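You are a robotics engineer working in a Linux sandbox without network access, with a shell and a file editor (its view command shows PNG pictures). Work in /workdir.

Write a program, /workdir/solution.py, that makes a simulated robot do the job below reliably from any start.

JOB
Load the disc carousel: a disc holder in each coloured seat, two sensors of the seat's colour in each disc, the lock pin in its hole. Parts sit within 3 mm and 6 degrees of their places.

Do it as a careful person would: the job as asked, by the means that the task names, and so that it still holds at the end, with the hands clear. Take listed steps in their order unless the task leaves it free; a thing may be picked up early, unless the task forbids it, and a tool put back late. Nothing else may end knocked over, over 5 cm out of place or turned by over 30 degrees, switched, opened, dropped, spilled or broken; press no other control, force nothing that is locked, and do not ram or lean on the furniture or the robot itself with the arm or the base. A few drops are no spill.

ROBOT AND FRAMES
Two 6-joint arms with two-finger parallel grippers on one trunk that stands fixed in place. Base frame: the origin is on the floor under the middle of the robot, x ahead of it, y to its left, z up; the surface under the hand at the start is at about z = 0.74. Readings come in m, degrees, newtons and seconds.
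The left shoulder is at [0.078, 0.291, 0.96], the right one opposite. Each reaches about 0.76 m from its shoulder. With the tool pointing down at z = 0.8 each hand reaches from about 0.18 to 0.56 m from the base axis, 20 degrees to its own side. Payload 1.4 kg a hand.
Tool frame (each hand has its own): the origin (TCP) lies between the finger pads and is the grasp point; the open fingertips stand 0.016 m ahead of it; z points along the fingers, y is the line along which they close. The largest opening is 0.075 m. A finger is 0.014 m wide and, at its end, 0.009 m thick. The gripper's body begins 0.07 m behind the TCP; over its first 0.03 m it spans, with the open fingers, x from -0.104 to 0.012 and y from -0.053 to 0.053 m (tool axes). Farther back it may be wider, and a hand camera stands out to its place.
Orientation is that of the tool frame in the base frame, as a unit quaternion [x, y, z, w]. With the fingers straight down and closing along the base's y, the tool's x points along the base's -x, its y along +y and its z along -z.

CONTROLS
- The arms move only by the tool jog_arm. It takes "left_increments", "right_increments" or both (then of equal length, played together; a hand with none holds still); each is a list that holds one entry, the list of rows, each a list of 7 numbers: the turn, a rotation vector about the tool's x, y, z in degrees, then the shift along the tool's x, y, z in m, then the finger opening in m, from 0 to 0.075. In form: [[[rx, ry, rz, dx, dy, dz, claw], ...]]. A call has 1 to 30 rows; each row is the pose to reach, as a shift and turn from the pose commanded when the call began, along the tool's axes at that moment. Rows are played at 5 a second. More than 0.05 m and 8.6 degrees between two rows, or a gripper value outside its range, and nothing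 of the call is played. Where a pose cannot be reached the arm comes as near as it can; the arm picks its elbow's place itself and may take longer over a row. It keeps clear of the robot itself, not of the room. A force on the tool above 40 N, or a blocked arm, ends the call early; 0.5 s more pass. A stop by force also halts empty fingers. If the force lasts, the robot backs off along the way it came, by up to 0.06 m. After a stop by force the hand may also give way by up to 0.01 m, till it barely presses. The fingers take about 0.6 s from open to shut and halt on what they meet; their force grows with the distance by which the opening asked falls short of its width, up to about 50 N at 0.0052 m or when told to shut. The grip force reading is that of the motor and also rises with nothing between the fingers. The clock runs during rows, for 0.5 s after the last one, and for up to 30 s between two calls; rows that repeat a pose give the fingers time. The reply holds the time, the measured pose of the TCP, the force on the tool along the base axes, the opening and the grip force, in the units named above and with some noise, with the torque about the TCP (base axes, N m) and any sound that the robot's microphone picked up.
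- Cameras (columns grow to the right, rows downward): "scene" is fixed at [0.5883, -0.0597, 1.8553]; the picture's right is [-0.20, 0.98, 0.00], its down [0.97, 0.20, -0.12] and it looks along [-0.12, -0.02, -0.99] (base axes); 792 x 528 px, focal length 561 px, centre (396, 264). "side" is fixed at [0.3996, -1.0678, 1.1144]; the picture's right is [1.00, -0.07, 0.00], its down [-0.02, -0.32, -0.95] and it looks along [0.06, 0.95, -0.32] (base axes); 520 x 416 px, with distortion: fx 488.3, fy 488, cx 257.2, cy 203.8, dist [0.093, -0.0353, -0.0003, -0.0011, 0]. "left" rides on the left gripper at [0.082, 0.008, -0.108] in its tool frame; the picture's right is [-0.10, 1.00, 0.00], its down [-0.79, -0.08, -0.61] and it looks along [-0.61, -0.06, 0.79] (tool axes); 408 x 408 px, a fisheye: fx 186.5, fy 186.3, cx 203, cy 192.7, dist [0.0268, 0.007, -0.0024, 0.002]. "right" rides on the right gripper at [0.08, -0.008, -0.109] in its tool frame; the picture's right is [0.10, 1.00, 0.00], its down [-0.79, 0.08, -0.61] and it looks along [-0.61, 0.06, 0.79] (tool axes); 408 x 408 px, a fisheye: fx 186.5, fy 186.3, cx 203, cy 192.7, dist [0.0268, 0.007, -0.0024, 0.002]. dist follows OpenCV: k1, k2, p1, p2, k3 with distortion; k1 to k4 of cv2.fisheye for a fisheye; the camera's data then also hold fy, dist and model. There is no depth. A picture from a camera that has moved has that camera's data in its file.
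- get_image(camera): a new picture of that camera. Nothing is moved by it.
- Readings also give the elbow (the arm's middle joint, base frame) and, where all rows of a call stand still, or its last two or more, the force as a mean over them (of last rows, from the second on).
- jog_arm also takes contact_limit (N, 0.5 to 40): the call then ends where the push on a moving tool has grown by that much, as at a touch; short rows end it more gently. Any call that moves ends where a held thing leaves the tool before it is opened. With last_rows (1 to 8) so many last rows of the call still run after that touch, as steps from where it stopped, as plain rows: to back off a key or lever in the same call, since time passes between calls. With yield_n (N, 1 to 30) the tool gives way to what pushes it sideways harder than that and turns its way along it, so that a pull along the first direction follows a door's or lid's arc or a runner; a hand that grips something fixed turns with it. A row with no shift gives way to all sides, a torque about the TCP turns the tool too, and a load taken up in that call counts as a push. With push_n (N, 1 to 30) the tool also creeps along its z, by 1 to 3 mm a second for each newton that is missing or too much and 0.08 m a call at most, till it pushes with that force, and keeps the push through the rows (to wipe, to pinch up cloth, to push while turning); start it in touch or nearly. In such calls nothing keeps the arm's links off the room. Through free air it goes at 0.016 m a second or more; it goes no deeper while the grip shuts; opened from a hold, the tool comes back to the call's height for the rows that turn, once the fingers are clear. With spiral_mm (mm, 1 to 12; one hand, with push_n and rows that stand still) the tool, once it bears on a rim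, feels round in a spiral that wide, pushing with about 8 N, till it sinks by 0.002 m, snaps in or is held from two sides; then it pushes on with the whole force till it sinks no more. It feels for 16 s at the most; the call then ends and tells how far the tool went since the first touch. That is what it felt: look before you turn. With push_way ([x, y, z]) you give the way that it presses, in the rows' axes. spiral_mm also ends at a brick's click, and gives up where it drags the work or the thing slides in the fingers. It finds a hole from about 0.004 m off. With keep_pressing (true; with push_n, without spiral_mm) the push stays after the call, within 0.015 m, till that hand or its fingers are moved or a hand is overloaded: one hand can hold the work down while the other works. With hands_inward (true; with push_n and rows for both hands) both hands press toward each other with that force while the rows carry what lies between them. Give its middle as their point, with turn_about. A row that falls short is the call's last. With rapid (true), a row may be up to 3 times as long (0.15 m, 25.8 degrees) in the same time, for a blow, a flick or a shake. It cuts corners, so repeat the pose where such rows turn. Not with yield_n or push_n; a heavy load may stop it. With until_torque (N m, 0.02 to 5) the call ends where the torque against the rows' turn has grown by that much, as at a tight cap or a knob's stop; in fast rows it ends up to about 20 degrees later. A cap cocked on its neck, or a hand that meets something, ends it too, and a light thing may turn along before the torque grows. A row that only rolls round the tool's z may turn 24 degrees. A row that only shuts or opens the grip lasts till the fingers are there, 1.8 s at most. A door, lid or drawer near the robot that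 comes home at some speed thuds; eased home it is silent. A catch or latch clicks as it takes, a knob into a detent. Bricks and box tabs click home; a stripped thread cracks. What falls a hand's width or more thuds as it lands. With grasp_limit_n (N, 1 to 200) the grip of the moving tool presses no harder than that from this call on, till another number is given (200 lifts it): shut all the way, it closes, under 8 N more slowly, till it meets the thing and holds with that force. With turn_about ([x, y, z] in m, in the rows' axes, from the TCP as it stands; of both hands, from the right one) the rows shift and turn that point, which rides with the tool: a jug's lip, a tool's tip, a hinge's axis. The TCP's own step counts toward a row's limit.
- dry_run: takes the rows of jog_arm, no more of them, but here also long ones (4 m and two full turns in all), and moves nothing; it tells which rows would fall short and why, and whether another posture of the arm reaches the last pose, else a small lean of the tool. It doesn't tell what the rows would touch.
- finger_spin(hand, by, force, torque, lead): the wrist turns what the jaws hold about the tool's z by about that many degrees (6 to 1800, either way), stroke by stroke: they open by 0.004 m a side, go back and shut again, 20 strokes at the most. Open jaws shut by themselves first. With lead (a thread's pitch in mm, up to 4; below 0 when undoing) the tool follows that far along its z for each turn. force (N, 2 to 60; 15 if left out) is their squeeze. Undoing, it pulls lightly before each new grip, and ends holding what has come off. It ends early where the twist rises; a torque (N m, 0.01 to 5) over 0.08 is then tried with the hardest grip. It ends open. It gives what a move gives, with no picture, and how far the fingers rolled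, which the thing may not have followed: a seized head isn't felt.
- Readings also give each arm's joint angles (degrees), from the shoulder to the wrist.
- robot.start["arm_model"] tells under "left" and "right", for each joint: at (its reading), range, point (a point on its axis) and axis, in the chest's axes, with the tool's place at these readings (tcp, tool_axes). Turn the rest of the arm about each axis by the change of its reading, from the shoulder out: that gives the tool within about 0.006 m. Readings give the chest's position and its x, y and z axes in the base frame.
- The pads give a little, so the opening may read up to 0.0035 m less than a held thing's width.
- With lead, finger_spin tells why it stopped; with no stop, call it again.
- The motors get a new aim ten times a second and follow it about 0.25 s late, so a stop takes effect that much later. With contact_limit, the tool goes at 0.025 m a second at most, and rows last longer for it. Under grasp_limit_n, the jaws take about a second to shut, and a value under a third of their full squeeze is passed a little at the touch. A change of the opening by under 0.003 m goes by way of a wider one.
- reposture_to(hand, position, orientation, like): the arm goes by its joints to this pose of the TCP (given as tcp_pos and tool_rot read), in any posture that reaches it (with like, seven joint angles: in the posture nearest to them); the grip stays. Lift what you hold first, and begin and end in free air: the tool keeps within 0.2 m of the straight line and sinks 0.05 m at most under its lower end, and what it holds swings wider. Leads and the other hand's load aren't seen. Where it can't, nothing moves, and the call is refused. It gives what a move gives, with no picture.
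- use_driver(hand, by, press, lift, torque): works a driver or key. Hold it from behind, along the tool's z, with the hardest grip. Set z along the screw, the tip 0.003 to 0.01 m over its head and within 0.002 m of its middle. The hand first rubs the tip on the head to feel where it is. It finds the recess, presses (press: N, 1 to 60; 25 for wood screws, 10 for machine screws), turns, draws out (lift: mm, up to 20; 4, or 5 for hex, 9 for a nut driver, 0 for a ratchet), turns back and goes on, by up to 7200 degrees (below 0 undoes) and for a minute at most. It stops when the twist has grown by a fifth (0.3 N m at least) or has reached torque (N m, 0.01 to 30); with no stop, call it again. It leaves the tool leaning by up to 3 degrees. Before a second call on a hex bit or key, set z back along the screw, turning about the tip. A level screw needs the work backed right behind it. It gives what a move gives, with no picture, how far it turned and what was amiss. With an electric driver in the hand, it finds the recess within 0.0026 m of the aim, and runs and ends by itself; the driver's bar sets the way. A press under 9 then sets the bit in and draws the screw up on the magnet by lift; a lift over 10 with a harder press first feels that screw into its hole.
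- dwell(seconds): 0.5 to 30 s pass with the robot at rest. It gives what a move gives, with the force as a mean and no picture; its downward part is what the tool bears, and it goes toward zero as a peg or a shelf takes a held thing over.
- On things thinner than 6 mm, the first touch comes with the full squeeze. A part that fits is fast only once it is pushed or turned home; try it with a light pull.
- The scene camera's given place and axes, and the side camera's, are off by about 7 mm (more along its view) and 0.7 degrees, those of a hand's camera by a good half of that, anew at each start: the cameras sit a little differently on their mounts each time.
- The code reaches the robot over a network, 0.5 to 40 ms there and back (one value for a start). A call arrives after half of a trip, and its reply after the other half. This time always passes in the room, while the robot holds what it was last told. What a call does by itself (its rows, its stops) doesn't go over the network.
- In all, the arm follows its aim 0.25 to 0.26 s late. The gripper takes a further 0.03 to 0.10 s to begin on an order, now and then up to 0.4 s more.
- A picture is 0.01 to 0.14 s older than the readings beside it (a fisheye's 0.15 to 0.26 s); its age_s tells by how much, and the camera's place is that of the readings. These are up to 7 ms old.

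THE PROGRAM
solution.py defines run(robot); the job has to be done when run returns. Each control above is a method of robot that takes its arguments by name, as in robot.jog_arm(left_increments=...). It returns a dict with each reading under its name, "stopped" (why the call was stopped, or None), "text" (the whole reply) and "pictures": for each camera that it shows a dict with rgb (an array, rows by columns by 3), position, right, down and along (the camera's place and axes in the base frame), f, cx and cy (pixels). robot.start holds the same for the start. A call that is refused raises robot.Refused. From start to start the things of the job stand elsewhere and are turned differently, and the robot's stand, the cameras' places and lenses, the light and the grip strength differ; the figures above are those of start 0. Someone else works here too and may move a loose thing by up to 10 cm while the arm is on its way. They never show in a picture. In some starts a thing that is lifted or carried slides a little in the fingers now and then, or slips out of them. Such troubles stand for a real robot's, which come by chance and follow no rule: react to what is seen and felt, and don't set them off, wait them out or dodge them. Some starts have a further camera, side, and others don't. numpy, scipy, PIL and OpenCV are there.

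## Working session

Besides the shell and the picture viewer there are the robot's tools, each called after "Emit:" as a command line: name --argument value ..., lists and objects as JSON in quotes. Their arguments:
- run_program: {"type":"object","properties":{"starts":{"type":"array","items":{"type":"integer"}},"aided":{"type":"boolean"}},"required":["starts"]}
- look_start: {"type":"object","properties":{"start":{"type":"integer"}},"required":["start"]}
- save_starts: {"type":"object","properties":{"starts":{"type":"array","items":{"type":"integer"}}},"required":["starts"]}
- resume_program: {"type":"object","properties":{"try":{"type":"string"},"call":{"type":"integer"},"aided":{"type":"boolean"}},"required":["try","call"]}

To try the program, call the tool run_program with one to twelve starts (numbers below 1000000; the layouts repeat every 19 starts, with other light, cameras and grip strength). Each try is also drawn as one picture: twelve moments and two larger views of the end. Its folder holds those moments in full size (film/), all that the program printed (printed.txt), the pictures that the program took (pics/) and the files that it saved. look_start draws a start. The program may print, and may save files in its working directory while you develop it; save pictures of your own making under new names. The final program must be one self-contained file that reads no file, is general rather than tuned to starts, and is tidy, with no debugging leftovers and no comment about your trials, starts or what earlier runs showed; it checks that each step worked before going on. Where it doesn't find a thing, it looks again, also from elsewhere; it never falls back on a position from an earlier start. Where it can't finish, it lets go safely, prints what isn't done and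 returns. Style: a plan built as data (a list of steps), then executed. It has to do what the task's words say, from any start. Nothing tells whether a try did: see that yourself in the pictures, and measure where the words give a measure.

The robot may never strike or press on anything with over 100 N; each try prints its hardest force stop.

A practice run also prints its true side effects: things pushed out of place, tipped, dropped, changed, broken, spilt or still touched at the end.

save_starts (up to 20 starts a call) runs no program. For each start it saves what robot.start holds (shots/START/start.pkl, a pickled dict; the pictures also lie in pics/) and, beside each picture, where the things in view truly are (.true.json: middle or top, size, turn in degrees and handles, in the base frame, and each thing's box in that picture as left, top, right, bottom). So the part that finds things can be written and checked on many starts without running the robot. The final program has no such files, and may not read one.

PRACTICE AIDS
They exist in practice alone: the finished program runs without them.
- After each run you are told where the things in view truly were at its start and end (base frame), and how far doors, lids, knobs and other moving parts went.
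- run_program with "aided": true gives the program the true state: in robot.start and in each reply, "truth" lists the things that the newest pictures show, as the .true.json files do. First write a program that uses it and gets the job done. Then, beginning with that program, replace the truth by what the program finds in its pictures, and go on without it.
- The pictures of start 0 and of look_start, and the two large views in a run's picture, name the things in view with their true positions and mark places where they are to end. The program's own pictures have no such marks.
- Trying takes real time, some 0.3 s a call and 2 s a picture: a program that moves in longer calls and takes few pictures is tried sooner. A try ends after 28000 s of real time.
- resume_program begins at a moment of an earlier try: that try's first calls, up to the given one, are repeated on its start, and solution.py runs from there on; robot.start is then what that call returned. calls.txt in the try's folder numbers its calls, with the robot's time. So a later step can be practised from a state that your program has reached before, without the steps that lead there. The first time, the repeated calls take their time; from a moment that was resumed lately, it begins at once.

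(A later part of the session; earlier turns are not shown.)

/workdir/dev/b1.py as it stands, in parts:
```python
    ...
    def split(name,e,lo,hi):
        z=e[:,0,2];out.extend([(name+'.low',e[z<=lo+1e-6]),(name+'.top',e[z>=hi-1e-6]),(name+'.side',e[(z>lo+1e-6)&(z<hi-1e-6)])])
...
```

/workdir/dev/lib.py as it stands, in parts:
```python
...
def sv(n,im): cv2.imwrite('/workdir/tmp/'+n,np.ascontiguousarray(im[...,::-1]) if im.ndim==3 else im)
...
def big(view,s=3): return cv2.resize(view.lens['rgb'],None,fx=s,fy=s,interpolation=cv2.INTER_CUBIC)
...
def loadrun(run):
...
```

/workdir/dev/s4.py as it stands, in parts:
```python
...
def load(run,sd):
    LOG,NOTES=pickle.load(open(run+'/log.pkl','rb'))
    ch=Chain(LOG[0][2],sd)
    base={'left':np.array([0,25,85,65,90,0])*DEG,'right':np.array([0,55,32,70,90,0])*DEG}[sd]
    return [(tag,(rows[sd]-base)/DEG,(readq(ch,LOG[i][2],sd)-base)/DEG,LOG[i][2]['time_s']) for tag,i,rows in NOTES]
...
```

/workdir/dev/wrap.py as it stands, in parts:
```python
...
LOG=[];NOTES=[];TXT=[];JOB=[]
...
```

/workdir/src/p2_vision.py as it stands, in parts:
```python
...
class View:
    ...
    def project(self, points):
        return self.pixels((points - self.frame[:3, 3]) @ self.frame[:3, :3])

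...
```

```bash
cd /workdir && sed -n 271,511p src/p5_job.py
```

```text
        part = self.fitted[step.name]
        frame, sits = part.frame, self.sits(view, part, self.place_of(step))
        part.frame = frame
        return sits

    def inspect(self):
        """Strike off the fitted parts that no view shows in their places any more."""
        doubted = [step for step in STEPS if step.name in self.fitted]
        for step in doubted:
            for view in self.looks_at(nominal(step).head) if step in doubted else ():
                doubted = [other for other in doubted if not self.shows(view, other)]
                if step not in doubted:
                    break
        for step in STEPS:
            if step in doubted or step.holder not in (None, *self.fitted):
                self.fitted.pop(step.name, None)
        if doubted:
            raise Trouble("no longer in place: " + "; ".join(step.name for step in doubted))

    def sight(self, arm, holder=None):
        """Look, and fit the held part and the disc that it goes into; tells whether the part was found."""
        view = self.look(arm)
        if arm.width < 4 * MM:
            raise Trouble("the part has slipped out of the fingers")
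        part, slid = [Part(arm.held.colour, arm.tool @ arm.held.frame) for _ in range(2)]
        hidden = view.hidden if part.kind is DISC_KIND else view.border
        spread = held_spread(arm.held, arm.mount[:3, 3])
        fit = self.refit(view, part, spread, hidden)
        if fit.share < 0.7:
            wider = self.refit(view, slid, 2 * spread, hidden, reaches=(14, 10, 7, 5, 3, 2, 1.5))
            if wider.share > max(fit.share + 0.15, 0.55):
                part, fit = slid, wider
        arm.held.frame = inverse(arm.tool) @ part.frame
        if holder and not self.confirm(view, holder, 0.4 * MM, DEG, [part]):
            raise Trouble("the disc holder isn't in its seat")
        return fit.share > (0.35 if part.kind is DISC_KIND else 0.15)

    # ---- handling

    def opening(self, arm, tool, width, others):
        """The opening that leaves as much room outside the fingers as inside."""
        spares = np.array([5, 7, 10, 13, 16]) * MM
        gaps = [self.planner.clearance(arm, tool, width + spare, others) for spare in spares]
        return min(width + spares[np.minimum(spares / 2, gaps).argmax()], WIDEST)

    def take(self, leg):
        """Shut the fingers on a part. On a lying one they reach down to whatever it lies on."""
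        def tool(height=0.0):
            return lifted(part.frame @ grasp.frame, height)

        def confirm(view):
            if not (part in self.loose and self.confirm(view, part, 2.5 * MM, 4 * DEG)):
                self.loose = [other for other in self.loose if other is not part]
                raise Trouble("the part isn't where it was")

        def cost():
            return self.planner.costs(arm, part.frame[None], [grasp], self.others(part)).item()

        arm, part, grasp = leg.arm, leg.part, skewed(leg.grasp, leg.skew)
        colour, planned = part.colour, cost()
        arm.opening = self.opening(arm, tool(), grasp.width, self.others(part))
        arm.travel(arm.within_reach(tool(HOVER + 15 * MM), 20 * MM))
        view = self.look(arm)
        self.take_stock(view, part.frame[:2, 3], 0.14)
        confirm(view)
        if part.colour != colour or cost() > 1.3 * planned + 2:
            raise Trouble("the part stands otherwise than planned")
        above, sink = part.kind.height - part.kind.grip_height + 12 * MM, 0 if part.upright else 3.5 * MM
        arm.line(arm.within_reach(tool(above)))
        confirm(self.look(arm))
        arm.settle(arm.within_reach(tool(above)), ROUGH)
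        arm.line(tool(-sink), 5 * MM)
        arm.settle(tool(-sink), CLOSE)
        confirm(self.look(arm))
        if arm.miss(tool())[2] > 5 * MM:
            raise Trouble("the hand doesn't get down to the part")
        held = inverse(arm.tool) @ part.frame
        arm.grip(0)
        self.loose.remove(part)
        if not (leg.grasp.width - 5 * MM if grasp.square else 4 * MM) < arm.width < leg.grasp.width + 2.5 * MM:
            arm.grip(grasp.width + SPARE)
            raise Trouble("the fingers missed the part")
        arm.held = Part(part.colour, squared(held, leg.grasp, part.kind))

    def lift(self, arm):
        """Raise a held part, keeping it away from the carousel's overhanging plate."""
        corners = moved(arm.tool, arm.held.solid)
        lack = 10 * MM - PLATE.gap(corners).min()
        if lack > 0 and corners[:, 2].min() < PLATE_BOTTOM / 2:
            arm.line(pose(position=5 * MM * Z + lack * unit(corners.mean(0) * (1, 1, 0))) @ arm.tool, 4 * MM)
            arm.line(arm.within_reach(lifted(arm.tool, 20 * MM)), 7 * MM)
        arm.line(arm.within_reach(lifted(arm.tool, HOVER)))

    def push(self, arm, height):
        """Press a held part down for as long as it sinks, and shake it where it stops short of its height zero."""
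        shake = 0.0
        for _ in range(8):
            before = height()
            arm.press(np.clip(before + 4 * MM, 2 * MM, 9 * MM), shake)
            stuck = before - height() < 1.5 * MM
            if height() < MM or stuck and shake:
                return
            shake = SHAKE if stuck else 0.0

    def insert(self, arm, goal, depth, holder):
        """Bring a held part home in a place of some depth; the goal is in the holder's frame, if any."""
        def tool(height, aim=np.zeros(3)):
            return pose(position=aim + height * Z) @ (holder.frame @ goal if holder else goal) @ inverse(held.frame)

        def offset():
            return arm.miss(tool(0), held.frame[:3, 3])

        def sight():
            if not self.sight(arm, holder):
                raise Trouble("the part has turned in the fingers")

        held = arm.held
        arm.travel(arm.within_reach(tool(depth + 22 * MM), 10 * MM))
        sight()
        arm.line(tool(depth + 6 * MM), 5 * MM)
        sight()
        ray = arm.tool[:3, :3] @ unit(held.head - arm.mount[:3, 3])
        search = Search(ray * (0.5 if held.kind is DISC_KIND else 1.5) * MM)
        for _ in range(TRIES):
            foot, aim = held.frame[:3, 3], search.aim()
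            arm.settle(tool(depth, aim), FINE if depth > SEAT_DEPTH else CLOSE, foot, POISE)
            arm.dip((offset() - aim)[2] - depth + 3.5 * MM, foot)
            touched = offset() - depth * Z
            self.push(arm, lambda: offset()[2])
            self.sight(arm, holder)
            height = offset()[2]
            if height < min(depth - 3.5 * MM, 4.5 * MM) + max(aim[2], 0):
                return
            if height > depth - 5 * MM:
                search.missed(np.r_[touched[:2], height - depth])
            arm.line(lifted(arm.tool, max(depth + aim[2] - height, 0) + POISE), 4 * MM)
        raise Trouble("the part doesn't go in")

    def release(self, arm, width, place):
        """Let go of a part that rests in a place, and draw back."""
        part = Part(arm.held.colour, levelled(arm.tool @ arm.held.frame, place))
        arm.grip(self.opening(arm, arm.tool, width, self.parts))
        arm.held = None
        arm.line(arm.within_reach(lifted(arm.tool, HOVER)), 7 * MM)
        return part

    def set_down(self, leg, place):
        """Set a held part on the table. One that lies there is left to be looked for anew."""
        def tool(height):
            return lifted(place, height) @ inverse(arm.held.frame)

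        arm = leg.arm
        arm.travel(arm.within_reach(tool(25 * MM), 10 * MM))
        self.sight(arm)
        arm.line(tool(8 * MM), 5 * MM)
        self.sight(arm)
        arm.settle(tool(5 * MM), ROUGH, arm.held.frame[:3, 3])
        arm.line(tool(-3.5 * MM), 4 * MM)
        self.sight(arm)
        part = self.release(arm, leg.grasp.width, place)
        if part.upright and self.confirm(self.look(arm), part, 2 * MM, 3 * DEG):
            self.loose.append(part)

    def carry(self, leg, step):
        """Carry a part one leg on."""
        arm = leg.arm
        self.park(but=arm)
        self.take(leg)
        self.lift(arm)
        if not leg.last:
            return self.set_down(leg, leg.goal)
        holder = self.fitted.get(step.holder)
        self.insert(arm, inverse(holder.frame) @ leg.goal if holder else leg.goal, step.depth, holder)
        part = self.release(arm, leg.grasp.width, leg.goal)
        view = self.look(arm)
        if not self.sits(view, part, self.place_of(step)) or part.kind is DISC_KIND and rise(view, part) > 1.7 * MM:
            raise Trouble("the part doesn't sit in its place")
        self.fitted[step.name] = part

    def transfer(self, leg, step=None):
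        """Carry a part. If that goes wrong, empty the hand safely and find out where the part is."""
        arm, count = leg.arm, len(self.parts)
        if not self.attempt(self.carry, leg, step) and arm.width > 4 * MM:
            self.planner.failures.append((arm, arm.bound_for))
        for place in self.planner.parkings(leg, self.parts) if arm.held else ():
            if arm.held and arm.width > 4 * MM:
                self.attempt(self.set_down, leg, place)
        if arm.held and arm.width > 4 * MM:
            raise Trouble("there is no spot to set the part down")
        arm.held = None
        if len(self.parts) < count:
            self.attempt(self.hunt, arm.tool[:3, 3], [leg.part.colour], step if leg.last else None)
        self.attempt(self.seek)

    # ---- the plan's actions

    def make_room(self):
        """Move parts away that the loaded carousel would shut in."""
        self.attempt(self.seek)
        loaded = [nominal(step) for step in DISC_STEPS + SENSOR_STEPS]
        for part in [part for part in self.loose if part.kind is not DISC_KIND]:
            now, then = [self.planner.takes(part, self.others(part) + more)[1].min() for more in ([], loaded)]
            if then > now + 3 and part in self.loose:
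                goal = next(nominal(step).frame for step in STEPS if step.colour == part.colour)
                legs = [leg for leg in self.planner.legs(part, goal, self.parts, -99, loaded) if not leg.last]
                if legs:
                    self.transfer(min(legs, key=lambda leg: leg.cost))

    def fit(self, step):
        """Fit one part, in as many legs as it takes; a part that fell on something goes first."""
        while step.name not in self.fitted and step.holder in (None, *self.fitted) and self.carries[step.name] < LEGS:
            self.carries[step.name] += 1
            legs = [leg for part in self.loose if part.colour == step.colour
                    for leg in self.planner.legs(part, self.place_of(step), self.parts, DETOUR * self.carries[step.name])]
            if not legs:
                return
            self.transfer(min(legs, key=lambda leg: (leg.part.on_table, leg.cost)), step)

    def stage(self, steps):
        """Go through some steps until an inspection finds them all done; parts left over get a closer look."""
        for _ in range(ROUNDS):
            for step in steps:
                self.fit(step)
            if self.attempt(self.inspect) and all(step.name in self.fitted for step in steps):
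                return
            wanted = [step.colour for step in steps if step.name not in self.fitted]
            for part in [part for part in self.loose if part.colour in wanted]:
                self.loose.remove(part)
                self.attempt(self.hunt, part.head, [part.colour])
            self.attempt(self.seek)


def run(robot):
    job = Job(robot)
    for action, *arguments in PLAN:
        if not job.attempt(getattr(job, action), *arguments):
            break
    for arm in job.arms:
        job.attempt(arm.park)
    undone = [step.name for step in STEPS if step.name not in job.fitted]
    print("Not done: " + "; ".join(undone) if undone else "The carousel is loaded and locked.")
```

```bash
cd /workdir && cat dev/wrap.py dev/inject.py dev/drops.py dev/lib.py dev/replay.py dev/ed.py dev/build.sh; cat dev/v2.py dev/v3.py; ls runs | tail -40
```

```text
# ---- dev wrap
import pickle, time, traceback, sys
np.set_printoptions(precision=4,suppress=True,linewidth=200)
LOG=[];NOTES=[];TXT=[];JOB=[]
def say(*a): TXT.append(f"{len(LOG)-1:4d} "+' '.join(str(x) for x in a))
def mm(v): return '['+' '.join(f'{x*1000:.1f}' for x in v)+']'
def six(e): return mm(e[:3])+'['+' '.join(f'{x/DEG:.1f}' for x in e[3:])+']'
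class Logged:
    def __init__(s,robot): s.r=robot;s.start=robot.start;s.Refused=robot.Refused
    def __getattr__(s,name):
        def call(**kw):
            t=time.time();r=getattr(s.r,name)(**kw);LOG.append((name,kw,r,time.time()-t))
            odd={k:v for k,v in r.items() if v and not k.startswith(('left_','right_','chest','left joints','right joints')) and k not in('text','time_s','truth','pictures')}
            if odd: say('TEXT',odd)
            return r
        return call
def hook(cls,name):
    def deco(f):
        old=getattr(cls,name)
        setattr(cls,name,lambda s,*a,**k:f(old,s,*a,**k))
    return deco
@hook(Arm,'send')
def _(old,s,commands,**kw):
    q0,c0=s.joints,s.command
    try: return old(s,commands,**kw)
    finally: NOTES.append(('send',len(LOG),s.side,dict(q0=q0,c0=c0,cmds=np.array(commands),q=s.joints,slack=s.slack,tool=s.tool,opening=s.opening,width=s.width)))
@hook(Arm,'look')
def _(old,s,*a,**kw):
    before=s.trim@s.model.camera(s.joints,s.slack);t0=s.tool
    v=old(s,*a,**kw);v.index=len(LOG)
    NOTES.append(('look',len(LOG),s.side,dict(frame=v.frame,located=v.located,fit=tuple(v.fit),q=s.joints,slack=s.slack,width=s.width,mount=s.mount,state=s.model.state,before=before,hidden=np.packbits(v.hidden))))
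    say('  look',s.side[0],v.located,v.fit.matched,round(v.fit.share,2),'tip moved',mm(moved(s.tool,PAD[None])[0]-moved(t0,PAD[None])[0]),'q',(s.joints/DEG).round(0).astype(int).tolist())
    return v
@hook(Arm,'settle')
def _(old,s,goal,leeway,point=PAD,over=0.0,**kw):
    def m():
        a,b=s.slopes(goal,point);return a-a[2]*(b[1]/b[1,2]-np.eye(6)[2]) if over else a
    n=len(LOG);m0=m();r=old(s,goal,leeway,point,over,**kw)
    NOTES.append(('settle',len(LOG),s.side,dict(goal=goal,over=over,n=len(LOG)-n,ok=r,miss=m(),point=point)))
    say('  settle',r,len(LOG)-n,mm(m0[:3]),'->',six(m()));return r
@hook(Arm,'inch')
def _(old,s,steps,**kw):
    q=s.joints;r=old(s,steps,**kw);NOTES.append(('inch',len(LOG),s.side,dict(q0=q,q=s.joints,steps=steps,short=r,breakaway=s.breakaway,dip=bool(kw))));return r
@hook(Arm,'dip')
def _(old,s,drop,point=PAD):
    t=s.tool;old(s,drop,point);say('  dip',mm([drop]),'moved',mm(s.miss(t,point)),'F',LOG[-1][2][s.side+'_contact_force'])
@hook(Search,'missed')
def _(old,s,aim):
    old(s,aim);say('  MISSED',mm(aim),'next',mm(s.aim()))
@hook(Job,'sight')
def _(old,s,arm,holder=None):
    try: return old(s,arm,holder)
    finally: NOTES.append(('sight',len(LOG),arm.side,dict(colour=arm.held.colour,held=arm.held.frame,tool=arm.tool,holder=holder.frame if holder else None)))
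@hook(Arm,'press')
def _(old,s,drop,shake=0.0):
    t=s.tool;p=s.held.frame[:3,3];old(s,drop,shake);say('  press',mm([drop,shake]),'moved',mm(s.miss(t,p)),'F',LOG[-1][2][s.side+'_contact_force'])
@hook(Arm,'line')
def _(old,s,goal,*a,**kw):
    r=old(s,goal,*a,**kw);say('  line z',mm(goal[2:3,3]),'miss',mm(s.miss(goal)),'F',r[s.side+'_contact_force']);return r
@hook(Arm,'grip')
def _(old,s,*a,**kw):
    r=old(s,*a,**kw);say('  grip',mm([s.opening,s.width]),r[s.side+'_gripper_force']);return r
@hook(Job,'refit')
def _(old,s,view,part,*a,**kw):
    f0=part.frame;r=old(s,view,part,*a,**kw)
    NOTES.append(('refit',getattr(view,'index',0),part.colour,dict(before=f0,frame=part.frame,fit=tuple(r))))
    say('    refit',part.colour,f'{r.matched}/{r.seen}',six(steps_of(inverse(f0)@part.frame)),'at',mm(part.frame[:3,3]),round(yaw_of(part.frame)/DEG,1));return r
def pd(p): return f"{p.colour[:3]}{'' if p.upright else '_'}{mm(p.head)}{round(yaw_of(p.frame@inverse(resting(p.kind,p.upright)))/DEG)}/{p.match:.2f}"
@hook(Job,'take')
def _(old,s,leg):
    part,grasp=leg.part,leg.grasp;NOTES.append(('take',len(LOG),leg.arm.side,dict(colour=part.colour,frame=part.frame,grasp=grasp.frame,width=grasp.width,skew=leg.skew.turn,last=leg.last,carousel=leg.arm.model.carousel,parts=[(p.colour,p.frame) for p in s.loose],fitted={k:(p.colour,p.frame) for k,p in s.fitted.items()})))
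    say(' TAKE',leg.arm.side,pd(part),'' if grasp.square else 'ROUGH','tilt',round(np.arcsin(-(part.frame@grasp.frame)[2,0])/DEG),'w',mm([grasp.width]),'pad',mm(moved(grasp.frame,PAD[None])[0]),'skew',(steps_of(leg.skew.turn)[4:]/DEG).round(),'cost',round(leg.cost,1),'last',leg.last);old(s,leg)
    say('  held off',six(steps_of(grasp.frame@leg.arm.held.frame)))
@hook(Job,'insert')
def _(old,s,arm,goal,depth,holder):
    NOTES.append(('put',len(LOG),arm.side,dict(goal=holder.frame@goal if holder else goal,depth=depth,held=arm.held.frame)));say(' PUT',mm((holder.frame@goal if holder else goal)[:3,3]));return old(s,arm,goal,depth,holder)
@hook(Job,'set_down')
def _(old,s,leg,place):
    NOTES.append(('put',len(LOG),leg.arm.side,dict(goal=place,depth=0,held=leg.arm.held.frame)));say(' DOWN',pd(Part(leg.part.colour,place)),'tilt',round(np.arcsin(-(place@leg.grasp.frame)[2,0])/DEG));return old(s,leg,place)
@hook(Job,'sits')
def _(old,s,view,p,place):
    ok=old(s,view,p,place);NOTES.append(('sits',len(LOG),'',dict(frame=p.frame,place=place,ok=ok,colour=p.colour)))
    say('  sits' if ok else '  NOT SITS',p.colour,'off',six(steps_of(inverse(place)@nearest_twin(p.kind,p.frame,place))));return ok
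@hook(Job,'attempt')
def _(old,s,action,*a):
    def act(*a):
        try: action(*a)
        except (Trouble,s.robot.Refused) as t: say('TROUBLE',t);raise
    return old(s,act,*a)
@hook(Job,'hunt')
def _(old,s,place,colours,step=None):
    n=len(s.loose);i=len(LOG);old(s,place,colours,step);say(' HUNT',mm(place),colours,'found',[pd(p) for p in s.loose[n:]])
    NOTES.append(('hunt',len(LOG),'',dict(first=i,place=place,colours=colours,parts=[(p.colour,p.frame) for p in s.loose[:n]],fitted={k:(p.colour,p.frame) for k,p in s.fitted.items()},found=[(p.colour,p.frame) for p in s.loose[n:]])))
@hook(Job,'recognise')
def _(old,s,views,step):
    ok=old(s,views,step);say(' RECOGNISE',step.name,ok,six(LASTFIT[0].steps),LASTFIT[0].matched,LASTFIT[0].seen);return ok
LASTFIT=[];_fp=fit_part
def fit_part(*a):
    r=_fp(*a);LASTFIT[:]=[r[1]];return r
_rise=rise
def rise(view,disc):
    r=_rise(view,disc);say('  rise',mm([r]));return r
@hook(Job,'fit')
def _(old,s,step):
    if step.name in s.fitted: return
    JOB[:]=[s];say('STEP',step.name,'loose',[(p.colour[:3],round(float(p.match),2)) for p in s.loose] if step is STEPS[0] else len(s.loose));old(s,step)
    if step.name not in s.fitted: say('GAVE UP',[pd(p) for p in s.loose])
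def finish():
    pics={}
    for i,l in enumerate(LOG):
        for c,p in l[2].get('pictures',{}).items() if i else ():
            p['rgb']=cv2.imencode('.png',p['rgb'])[1]
            if c!='scene': pics[i]=p.pop('rgb')
    keys=list(pics)
    for k in range(0,len(keys),100): pickle.dump({i:pics[i] for i in keys[k:k+100]},open(f'pics{k//100}.pkl','wb'))
    pickle.dump((LOG,NOTES),open('log.pkl','wb'));open('log.txt','w').write('\n'.join(TXT)+'\n')
_run=run
def run(robot):
    LOG.append(('start',{},robot.start,0));t=time.time()
    try: _run(Logged(robot))
    except Exception: print(traceback.format_exc(limit=-4))
    finally:
        finish()
        print('real',round(time.time()-t),'in calls',round(sum(l[3] for l in LOG)),'calls',len(LOG))


INJECT=[]
_get=Logged.__getattr__
def _inj(s,name):
    call=_get(s,name)
    if name!='jog_arm': return call
    def jog(**kw):
        (key,(rows,)),=kw.items()
        if not INJECT or not key.startswith(INJECT[0].side) or len(rows)<6: return call(**kw)
        k=min(int(INJECT[1]*len(rows)),len(rows)-1);arm=INJECT[0];INJECT.clear()
        rows=[r if i<k else r[:6]+[min(arm.width+0.008,0.075)] for i,r in enumerate(rows[:k+3])]
        say('INJECT row',k);call(**{key:[rows]})
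        return dict(call(**{key:[[[0]*7]*4]}),stopped='injected slip')
    return jog
Logged.__getattr__=_inj


def truth_of(job,colour=None):
    t=[l[2]['truth'] for l in LOG if l[2].get('truth')][-1]
    return [(x['name'][:6],x['centre'],x['yaw'],x.get('tilt')) for x in t if colour is None or x['name'].startswith({'black':'disc','orange':'lock'}.get(colour,colour))]
def _run(robot):
    rng=np.random.default_rng(int(abs(robot.start['left_tcp_pos'][0])*1e4))
    job=Job(robot);job.survey()
    discs=sorted([p for p in job.loose if p.kind is DISC_KIND],key=lambda p:-job.planner.clearance(job.arms[0],pose(pointing(0,0),p.head+(0,0,0.02)),0.075,job.others(p))+abs(np.linalg.norm((p.head-job.arms[0].shoulder)[:2])-0.36))
    arm=job.arms[0]
    for part,tilt,press in zip(discs,(0,-24,20),(8,10,14)):
        try:
            b=np.arctan2(*(part.head-arm.shoulder)[1::-1]);R=pointing(b,tilt*DEG)
            pts=finger_points(FINGER_ROOM[:2],0).reshape(-1,3)@R.T;low=pts[pts[:,2]<pts[:,2].min()+1e-4].mean(0)
            T=pose(R,part.frame[:3,3]+DISC_HEIGHT*Z-low)
            d=max(turn(Z,HEADINGS)@X,key=lambda d:min(o.section.gap(moved(inverse(o.frame),(part.head+0.05*d)[None]))[0] for o in STATION+[p.obstacle for p in job.others(part)])-abs(d@unit(part.head-arm.shoulder))*0.03)
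            arm.opening=0;arm.travel(lifted(T,0.03));job.confirm(job.look(arm),part,2.5*MM,4*DEG)
            T=pose(R,part.frame[:3,3]+DISC_HEIGHT*Z-low)
            arm.line(lifted(T,5*MM));arm.settle(lifted(T,5*MM),ROUGH);t0=truth_of(job,'black')
            arm.line(lifted(T,-press*MM),4*MM)
            path=pose(position=np.linspace(0,0.05,11)[1:,None]*d)@lifted(T,-press*MM)
            r=arm.follow(arm.reach(path)[0]);m=arm.miss(T)
            arm.line(lifted(arm.tool,0.035));job.look(arm);t1=truth_of(job,'black')
            print('DRAG',tilt,press,'tool moved',mm(m),'F',r['left_contact_force'],[(mm(np.subtract(b[1],a[1])),b[2]-a[2]) for a in t0 for b in t1 if a[1]!=b[1] and np.linalg.norm(np.subtract(a[1],b[1]))<0.06 and b not in t0])
            job.take_stock(job.look(arm),part.head[:2],0.14)
        except Trouble as t: print('DRAG',t)
    for step in [*DISC_STEPS[:2],*SENSOR_STEPS,PIN_STEP,*DISC_STEPS[2:]]:
        parts=[p for p in job.loose if p.colour==step.colour and not getattr(p,'used',0)]
        legs=[l for p in parts for l in job.planner.legs(p,nominal(step).frame,job.parts)]
        if not legs: continue
        leg=min(legs,key=lambda l:l.cost);arm=leg.arm
        if leg.cost>12: continue
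        leg.part.used=1
        try:
            job.park(but=arm);job.take(leg);job.lift(arm)
            before=truth_of(job,step.colour)
            INJECT[:]=[arm,rng.uniform(0.1,1.0)]
            arm.travel(arm.within_reach(lifted(leg.goal,0.03)@inverse(arm.held.frame),10*MM))
        except (Trouble,robot.Refused) as t: say('TROUBLE',t)
        if not arm.held: continue
        arm.held=None;place=arm.tool[:3,3];n=len(job.loose);i=len(LOG)
        views=list(job.looks_at(place))
        new=[t for t in truth_of(job,step.colour) if t not in before]
        NOTES.append(('hunt',len(LOG),'',dict(first=i,place=place,colours=[step.colour],parts=[(p.colour,p.frame) for p in job.loose],fitted={},found=[])))
        c=arm.model.carousel[:3,3]
        print(step.colour[:3],'from',mm(place),[(mm(np.subtract(t[1],(c[0],c[1],.74))),t[3]) for t in new])
        for t in new: 
            job.loose.append(Part(step.colour,standing(t[1][0]-c[0],t[1][1]-c[1],t[1][2]-.74-0.01)));job.loose[-1].used=1
import glob,pickle,json,time,sys
for f in sorted(glob.glob('/workdir/src/p[0-9]*.py')): exec(compile(open(f).read(),f,'exec'))
np.set_printoptions(precision=4,suppress=True,linewidth=200)
def sv(n,im): cv2.imwrite('/workdir/tmp/'+n,np.ascontiguousarray(im[...,::-1]) if im.ndim==3 else im)
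def truth(s):
    names={}
    for c in ('scene','side','left','right'):
        for t in json.load(open(f'/workdir/shots/{s}/pics/000_{c}.true.json'))['things']: names[(t['name'],tuple(t['centre']))]=t
    return [tpart(t) for t in names.values()]
def tpart(t):
    n=t['name'];col='black' if 'disc' in n else 'orange' if 'pin' in n else n.split('-')[0]
    F=standing(*t['centre'][:2],t['centre'][2]-t['size'][2]/2,t['yaw']*DEG)
    return Part(col,F)
def big(view,s=3): return cv2.resize(view.lens['rgb'],None,fx=s,fy=s,interpolation=cv2.INTER_CUBIC)
def dots(im,uv,s=3,col=(255,0,255)):
    for u in (uv+.5)*s-.5:
        if np.abs(u).max()<5000: cv2.circle(im,(int(round(u[0]*16)),int(round(u[1]*16))),12,col,-1,cv2.LINE_AA,4)
    return im
def drawpart(im,view,p,s=3,col=(255,0,255),seated=False):
    e=part_edges(p.colour,(inverse(p.frame)@view.frame)[:3,3],seated)
    return dots(im,view.project(moved(p.frame,e[:,0])),s,col)
def loadrun(run):
    if not run.startswith('runs'): run=glob.glob('/workdir/runs/'+run.replace('_','_start'))[0]
    LOG,NOTES=pickle.load(open(run+'/log.pkl','rb'))
    V={}
    for f in glob.glob(run+'/pics*.pkl'):
        for i,b in pickle.load(open(f,'rb')).items(): LOG[i][2]['pictures'][LOG[i][1]['camera']]['rgb']=b
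    for k,i,sd,d in NOTES:
        if k=='look':
            pic=dict(LOG[i-1][2]['pictures'][sd]);pic['rgb']=cv2.imdecode(pic['rgb'],1)
            v=View(pic,d['frame']);v.hidden=np.unpackbits(d['hidden']).reshape(v.hidden.shape);v.note=d;v.side=sd;v.refits=[];v.truth=LOG[i-1][2].get('truth');V[i-1]=v
        if k=='refit' and i-1 in V: V[i-1].refits.append((sd,d))
    return LOG,NOTES,V
def crop(v,s=4,half=60,rings=True,centre=None):
    im=big(v,s);raw=im.copy()
    if rings: dots(im,v.project(seat_edges(v.frame[:3,3])[:,0]),s,(0,255,255))
    for col,d in v.refits: drawpart(im,v,Part(col,d['frame']),s)
    for c in cv2.findContours(cv2.resize(v.hidden,None,fx=s,fy=s,interpolation=cv2.INTER_NEAREST),cv2.RETR_LIST,cv2.CHAIN_APPROX_NONE)[0]: cv2.polylines(im,[c],True,(0,255,0),1)
    c=v.pixels(moved(inverse(v.note['mount']),np.array([[0,0,0.025]])))[0] if centre is None else np.array(centre)
    x,y=(np.clip(c,half,408-half)*s).astype(int)
    return [a[y-half*s:y+half*s,x-half*s:x+half*s] for a in (raw,im)]
from lib import *
import types
def state(run,idx,data=None):
    LOG,NOTES,V=data or loadrun(run);C=[d for k,i,s,d in NOTES if k=='take'][0]['carousel']
    robot=types.SimpleNamespace(start=LOG[0][2],Refused=KeyError);job=Job(robot)
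    for a in job.arms:
        a.model.carousel=C;v=V[max(i for i in V if i<=idx and V[i].side==a.side)]
        a.model.state=v.note['state'];a.mount=v.note['mount'];a.joints=v.note['q']
    p=[dict(l[2]['pictures']['scene']) for l in LOG[1:] if l[0]=='get_image' and l[1]['camera']=='scene'][0]
    p['rgb']=cv2.imdecode(p['rgb'],1)
    view,_=locate_carousel(p);job.scene_frame=view.frame;job.planner=Planner(job.arms,find_backdrop(view));job.floor=find_floor(view)
    d=[d for k,i,s,d in NOTES if k in('take','hunt') and i<=idx+1][-1]
    job.loose=[Part(c,f) for c,f in d['parts']];job.fitted={k:Part(*x) for k,x in d['fitted'].items()}
    return job,LOG,NOTES,V
def sub(f,a,b,n=1):
    f='/workdir/'+(f if '/' in f else [x for x in __import__('glob').glob('src/'+f+'*.py',root_dir='/workdir')][0])
    s=open(f).read();assert s.count(a)>=1,('missing',a);assert n!=1 or s.count(a)==1,('many',a);open(f,'w').write(s.replace(a,b))
def between(f,a,b,new):
    f='/workdir/'+(f if '/' in f else [x for x in __import__('glob').glob('src/'+f+'*.py',root_dir='/workdir')][0])
    s=open(f).read();i=s.index(a);j=s.index(b,i) if b else len(s);open(f,'w').write(s[:i]+new+s[j:])
#!/bin/sh
cd /workdir; cat src/p[0-9]*.py $@ > solution.py; python3 -m py_compile solution.py && rm -rf __pycache__
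from lib import *
# v2.py scale half RUN:idx ...
s,half=int(sys.argv[1]),int(sys.argv[2]);ims=[];C={}
for a in sys.argv[3:]:
    r,i=a.split(':');i=int(i)
    if r not in C: C[r]=loadrun(r)[2]
    v=C[r][i]
    centre=None
    if v.refits and half<200: centre=v.project(Part(v.refits[-1][0],v.refits[-1][1]['frame']).head[None])[0]
    for b in crop(v,s,half,centre=centre):
        b=b.copy();cv2.putText(b,a,(3,14),0,0.5,(255,255,0),1);ims.append(b)
n=min(len(ims),max(2,1700//(2*half*s)//2*2));ims+=[ims[0]*0]*(-len(ims)%n)
sv('a.png',np.vstack([np.hstack(ims[i:i+n]) for i in range(0,len(ims),n)]))
from lib import *
# v3.py scale RUN:idx ... whole pictures
s=float(sys.argv[1]);ims=[];C={}
for a in sys.argv[2:]:
    r,i=a.split(':');i=int(i)
    if r not in C: C[r]=loadrun(r)[2]
    v=C[r][i];im=big(v,s)
    for col,d in v.refits: drawpart(im,v,Part(col,d['frame']),s)
    cv2.putText(im,a,(3,14),0,0.5,(255,255,0),1);ims.append(im)
n=min(len(ims),int(1650//(408*s)));ims+=[ims[0]*0]*(-len(ims)%n)
sv('a.png',np.vstack([np.hstack(ims[i:i+n]) for i in range(0,len(ims),n)]))
019_start13
020_start0
021_start0
022_start10
023_start12
023_start15
023_start16
023_start17
023_start18
023_start23
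023_start24
023_start29
024_start0
024_start12
024_start2
025_start12
025_start2
026_start0
026_start12
027_start23
028_start16
028_start23
029_start25
029_start26
029_start27
029_start28
029_start30
029_start31
029_start34
029_start35
029_start36
029_start37
029_start42
029_start48
030_start0
030_start11
030_start13
030_start2
030_start5
030_start9
```

```bash
cd /workdir && export OMP_NUM_THREADS=1 OPENBLAS_NUM_THREADS=1 && cat > dev/h0.py <<'E'
from replay import *
# build the dataset of hunts with the truth
out=[]
for run in ['030_0','030_2','030_5','030_9','030_11','030_13']:
    data=loadrun(run);LOG,NOTES,V=data
    C=[d for k,i,s,d in NOTES if k=='take'][0]['carousel']
    takes=[(i,d) for k,i,s,d in NOTES if k=='take']
    for k,i,s,d in NOTES:
        if k!='hunt': continue
        col=d['colours'][0];nm={'black':'disc','orange':'lock'}.get(col,col)
        views=[j for j in V if d['first']<=j<i]
        ti=[t for t in takes if t[0]<i][-1][0]
        before=[t for j in V if j<d['first'] for t in V[j].truth or [] if t['name'].startswith(nm)]
        after={str(t['centre']):t for j in views for t in V[j].truth or [] if t['name'].startswith(nm) and not any(np.linalg.norm(np.subtract(t['centre'],b['centre']))<0.002 for b in before)}
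        out.append((run,i,col,views,list(after.values())))
        print(run,i,col,len(views),[(np.round((np.subtract(t['centre'],(C[0,3],C[1,3],.74)))*1000).tolist(),t['yaw'],t.get('tilt')) for t in after.values()])
print(out[0][4])
pickle.dump(out,open('tmp/hunts.pkl','wb'))
E
python3 dev/h0.py
```

```text
030_0 128 black 3 [([-60.0, 180.0, 10.0], 104.0, 0)]
030_0 163 black 3 [([46.0, 59.0, 62.0], 167.0, 0)]
030_0 191 green 3 [([-60.0, -161.0, 5.0], -174.0, 91)]
030_0 223 blue 3 [([-185.0, -338.0, 5.0], 67.0, 91)]
030_0 252 blue 3 [([21.0, -227.0, 11.0], 4.0, 88)]
030_0 279 purple 3 [([-39.0, -432.0, 5.0], -34.0, 91)]
030_0 306 red 3 [([-29.0, 236.0, 13.0], -58.0, 90)]
030_0 333 red 3 [([-63.0, 28.0, 64.0], 117.0, 108)]
030_0 360 yellow 3 [([-165.0, -232.0, 18.0], 7.0, 0)]
030_0 387 yellow 3 [([-175.0, -171.0, 5.0], 158.0, 91)]
030_0 417 orange 3 [([73.0, 7.0, 57.0], -145.0, 90)]
030_0 445 black 3 [([-51.0, 41.0, 62.0], -128.0, 4)]
030_0 477 black 3 [([-56.0, 184.0, 30.0], 91.0, 0)]
030_2 126 black 3 [([201.0, 137.0, 10.0], -21.0, 0)]
030_2 154 black 3 [([25.0, 113.0, 62.0], 146.0, 0)]
030_2 183 green 3 [([-81.0, -47.0, 64.0], -54.0, 0)]
030_2 213 green 3 [([-141.0, 126.0, 5.0], 151.0, 91)]
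030_2 243 blue 3 [([48.0, -165.0, 12.0], -110.0, 90)]
030_2 271 blue 3 [([142.0, -276.0, 18.0], -134.0, 0)]
030_2 298 purple 3 [([137.0, -63.0, 14.0], 42.0, 93)]
030_2 326 purple 3 [([77.0, -216.0, 46.0], 110.0, 0)]
030_2 355 red 3 [([93.0, 62.0, 51.0], 52.0, 91)]
030_2 388 red 3 [([79.0, -162.0, 18.0], 141.0, 0)]
030_2 418 yellow 3 [([-73.0, -225.0, 12.0], -66.0, 72)]
030_2 457 yellow 3 [([80.0, -38.0, 70.0], -179.0, 0)]
030_2 487 orange 3 [([-135.0, -2.0, 61.0], 115.0, 28)]
030_2 518 black 3 [([-62.0, 168.0, 10.0], 26.0, 180)]
030_2 547 black 3 [([29.0, 193.0, 10.0], 155.0, 180)]
030_5 115 black 3 [([166.0, -11.0, 30.0], 82.0, 90)]
030_5 144 black 3 [([64.0, 225.0, 10.0], -160.0, 0)]
030_5 177 green 3 [([-53.0, -243.0, 5.0], -60.0, 91)]
030_5 207 green 3 [([-80.0, 193.0, 5.0], 1.0, 91)]
030_5 234 blue 3 [([-85.0, -466.0, 5.0], 59.0, 91)]
030_5 262 blue 3 [([8.0, -87.0, 56.0], 107.0, 76)]
030_5 289 purple 3 [([77.0, 20.0, 64.0], 90.0, 0)]
030_5 316 purple 3 [([143.0, -161.0, 18.0], -97.0, 0)]
030_5 357 red 3 [([92.0, -120.0, 5.0], 123.0, 91)]
030_5 387 yellow 3 [([153.0, -140.0, 18.0], -73.0, 0)]
030_5 439 black 3 [([-12.0, 72.0, 62.0], -124.0, 0)]
030_5 474 black 3 [([-14.0, 81.0, 82.0], -74.0, 0)]
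030_5 509 black 3 [([-185.0, 33.0, 10.0], 112.0, 0)]
030_9 122 black 3 [([95.0, 245.0, 10.0], 77.0, 0)]
030_9 149 black 3 [([80.0, 238.0, 30.0], -169.0, 0)]
030_9 206 blue 3 [([-28.0, -213.0, 12.0], 1.0, 90)]
030_9 236 blue 3 [([69.0, -338.0, 18.0], -128.0, 0)]
030_9 263 purple 3 [([201.0, 105.0, 5.0], -14.0, 91)]
030_9 291 purple 3 [([239.0, -194.0, 14.0], 34.0, 93)]
030_9 321 red 3 [([-144.0, -46.0, 18.0], -31.0, 0)]
030_9 355 yellow 3 [([-56.0, 59.0, 64.0], 54.0, 0)]
030_9 390 yellow 3 [([138.0, -131.0, 14.0], 141.0, 93)]
030_9 419 orange 3 [([-99.0, 26.0, 69.0], -21.0, 180)]
030_9 451 black 3 [([-92.0, 301.0, 10.0], 69.0, 0)]
030_9 481 black 3 [([34.0, -72.0, 56.0], 13.0, 0)]
030_11 131 black 3 [([-2.0, 290.0, 30.0], -137.0, 0)]
030_11 162 black 3 [([43.0, 98.0, 62.0], 159.0, 0)]
030_11 193 green 3 [([-36.0, -140.0, 14.0], -25.0, 93)]
030_11 224 green 3 [([-75.0, -69.0, 64.0], 125.0, 0)]
030_11 253 blue 3 [([-76.0, -117.0, 19.0], 139.0, 8)]
030_11 285 blue 3 [([-543.0, 202.0, -735.0], 125.0, 91)]
030_11 316 purple 3 [([174.0, 185.0, 5.0], -31.0, 91)]
030_11 347 purple 3 [([39.0, -2.0, 55.0], -104.0, 80)]
030_11 388 red 3 [([-119.0, -305.0, 12.0], -96.0, 114)]
030_11 418 red 3 [([23.0, 13.0, 55.0], -71.0, 91)]
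030_11 448 yellow 3 [([-57.0, -395.0, 21.0], 166.0, 123)]
030_11 476 yellow 3 [([104.0, -181.0, 18.0], 1.0, 0)]
030_11 505 orange 3 [([-107.0, -7.0, 45.0], -23.0, 0)]
030_11 534 black 3 [([45.0, 91.0, 62.0], 158.0, 14), ([4.0, 96.0, 71.0], 68.0, 145)]
030_11 572 black 3 [([46.0, 188.0, 10.0], -20.0, 0)]
030_13 133 black 3 [([-69.0, 209.0, 10.0], 120.0, 0)]
030_13 161 black 3 [([-12.0, 226.0, 10.0], -144.0, 0), ([-78.0, 204.0, 10.0], 110.0, 0)]
030_13 193 green 3 [([121.0, -250.0, 19.0], -56.0, 153)]
030_13 231 blue 3 [([-548.0, -152.0, -735.0], -158.0, 91)]
030_13 260 blue 3 [([38.0, -300.0, 5.0], -180.0, 91)]
030_13 289 purple 3 [([88.0, 14.0, 64.0], 89.0, 0)]
030_13 323 purple 3 [([69.0, -285.0, 18.0], -120.0, 0)]
030_13 350 red 3 [([-340.0, -1.0, -586.0], 42.0, 93)]
030_13 378 red 3 [([-150.0, -266.0, 18.0], -78.0, 0)]
030_13 408 yellow 3 [([-145.0, -380.0, 18.0], -168.0, 0)]
030_13 436 yellow 3 [([265.0, -117.0, 14.0], 3.0, 90)]
030_13 465 orange 3 [([-43.0, -46.0, 58.0], 37.0, 90)]
030_13 498 black 3 [([-40.0, 176.0, 30.0], -142.0, 90)]
030_13 525 black 3 [([-39.0, -52.0, -730.0], -36.0, 0)]
030_13 561 black 3 [([199.0, 128.0, 10.0], -116.0, 0)]
[{'name': 'disc holder', 'centre': [0.425, 0.047, 0.75], 'size': [0.058, 0.054, 0.02], 'yaw': 104.0, 'tilt': 0, 'foot_top_z': [0.74, 0.76]}]
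```

```bash
cd /workdir && export OMP_NUM_THREADS=1 OPENBLAS_NUM_THREADS=1 && cat > dev/h1.py <<'E'
from replay import *
H=pickle.load(open('tmp/hunts.pkl','rb'))
C={};ims=[]
for a in sys.argv[1:]:
    r,i=a.split(':');run,i,col,views,tr=[h for h in H if h[0]==r and h[1]==int(i)][0]
    if r not in C: C[r]=loadrun(r)
    LOG,NOTES,V=C[r];car=[d for k,i,s,d in NOTES if k=='take'][0]['carousel']
    c=np.subtract(tr[0]['centre'],(round(car[0,3]/.05-.6)*.05+.03,round(car[1,3]/.05-.6)*.05+.03,.74))
    for j in views:
        v=V[j];u=np.clip(v.project(c[None])[0],34,374).astype(int)
        b=big(v,4)[(u[1]-34)*4:(u[1]+34)*4,(u[0]-34)*4:(u[0]+34)*4].copy();cv2.putText(b,a+' '+str(tr[0]['tilt']),(3,14),0,0.5,(255,255,0),1);ims.append(b)
n=6;ims+=[ims[0]*0]*(-len(ims)%n)
sv('a.png',np.vstack([np.hstack(ims[i:i+n]) for i in range(0,len(ims),n)]))
E
rm -f tmp/a.png; python3 dev/h1.py 030_0:252 030_0:306 030_0:333 030_2:243 030_2:418 030_9:206 030_11:388 030_11:448 030_13:193 030_5:262
```

```text
(no output)
```

View /workdir/tmp/a.png

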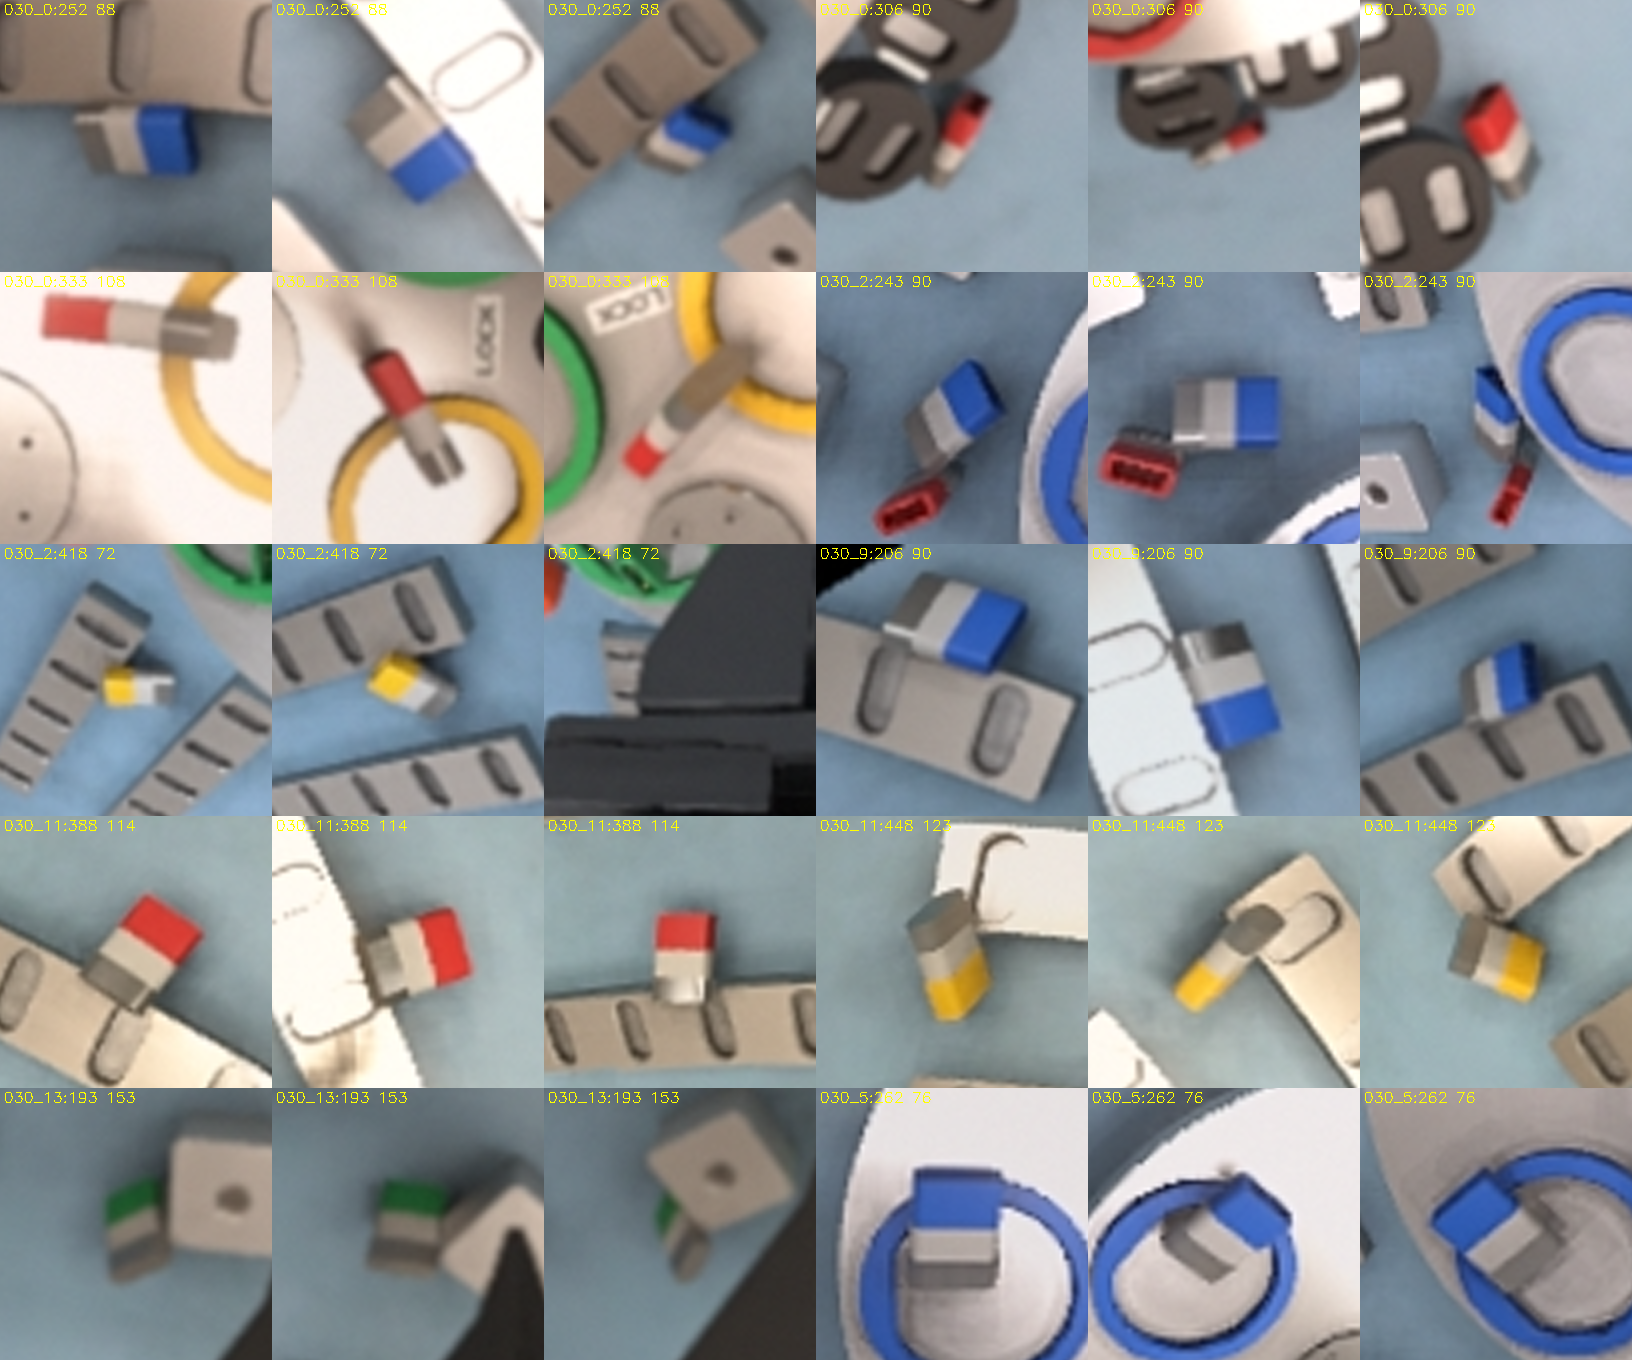

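```bash
cd /workdir && export OMP_NUM_THREADS=1 OPENBLAS_NUM_THREADS=1 && cp -r src tmp/src_030 && rm -f tmp/a.png; python3 dev/h1.py 030_0:417 030_2:487 030_9:419 030_13:465 030_2:518 030_5:115 030_13:498 030_5:474
```

```text
(no output)
```

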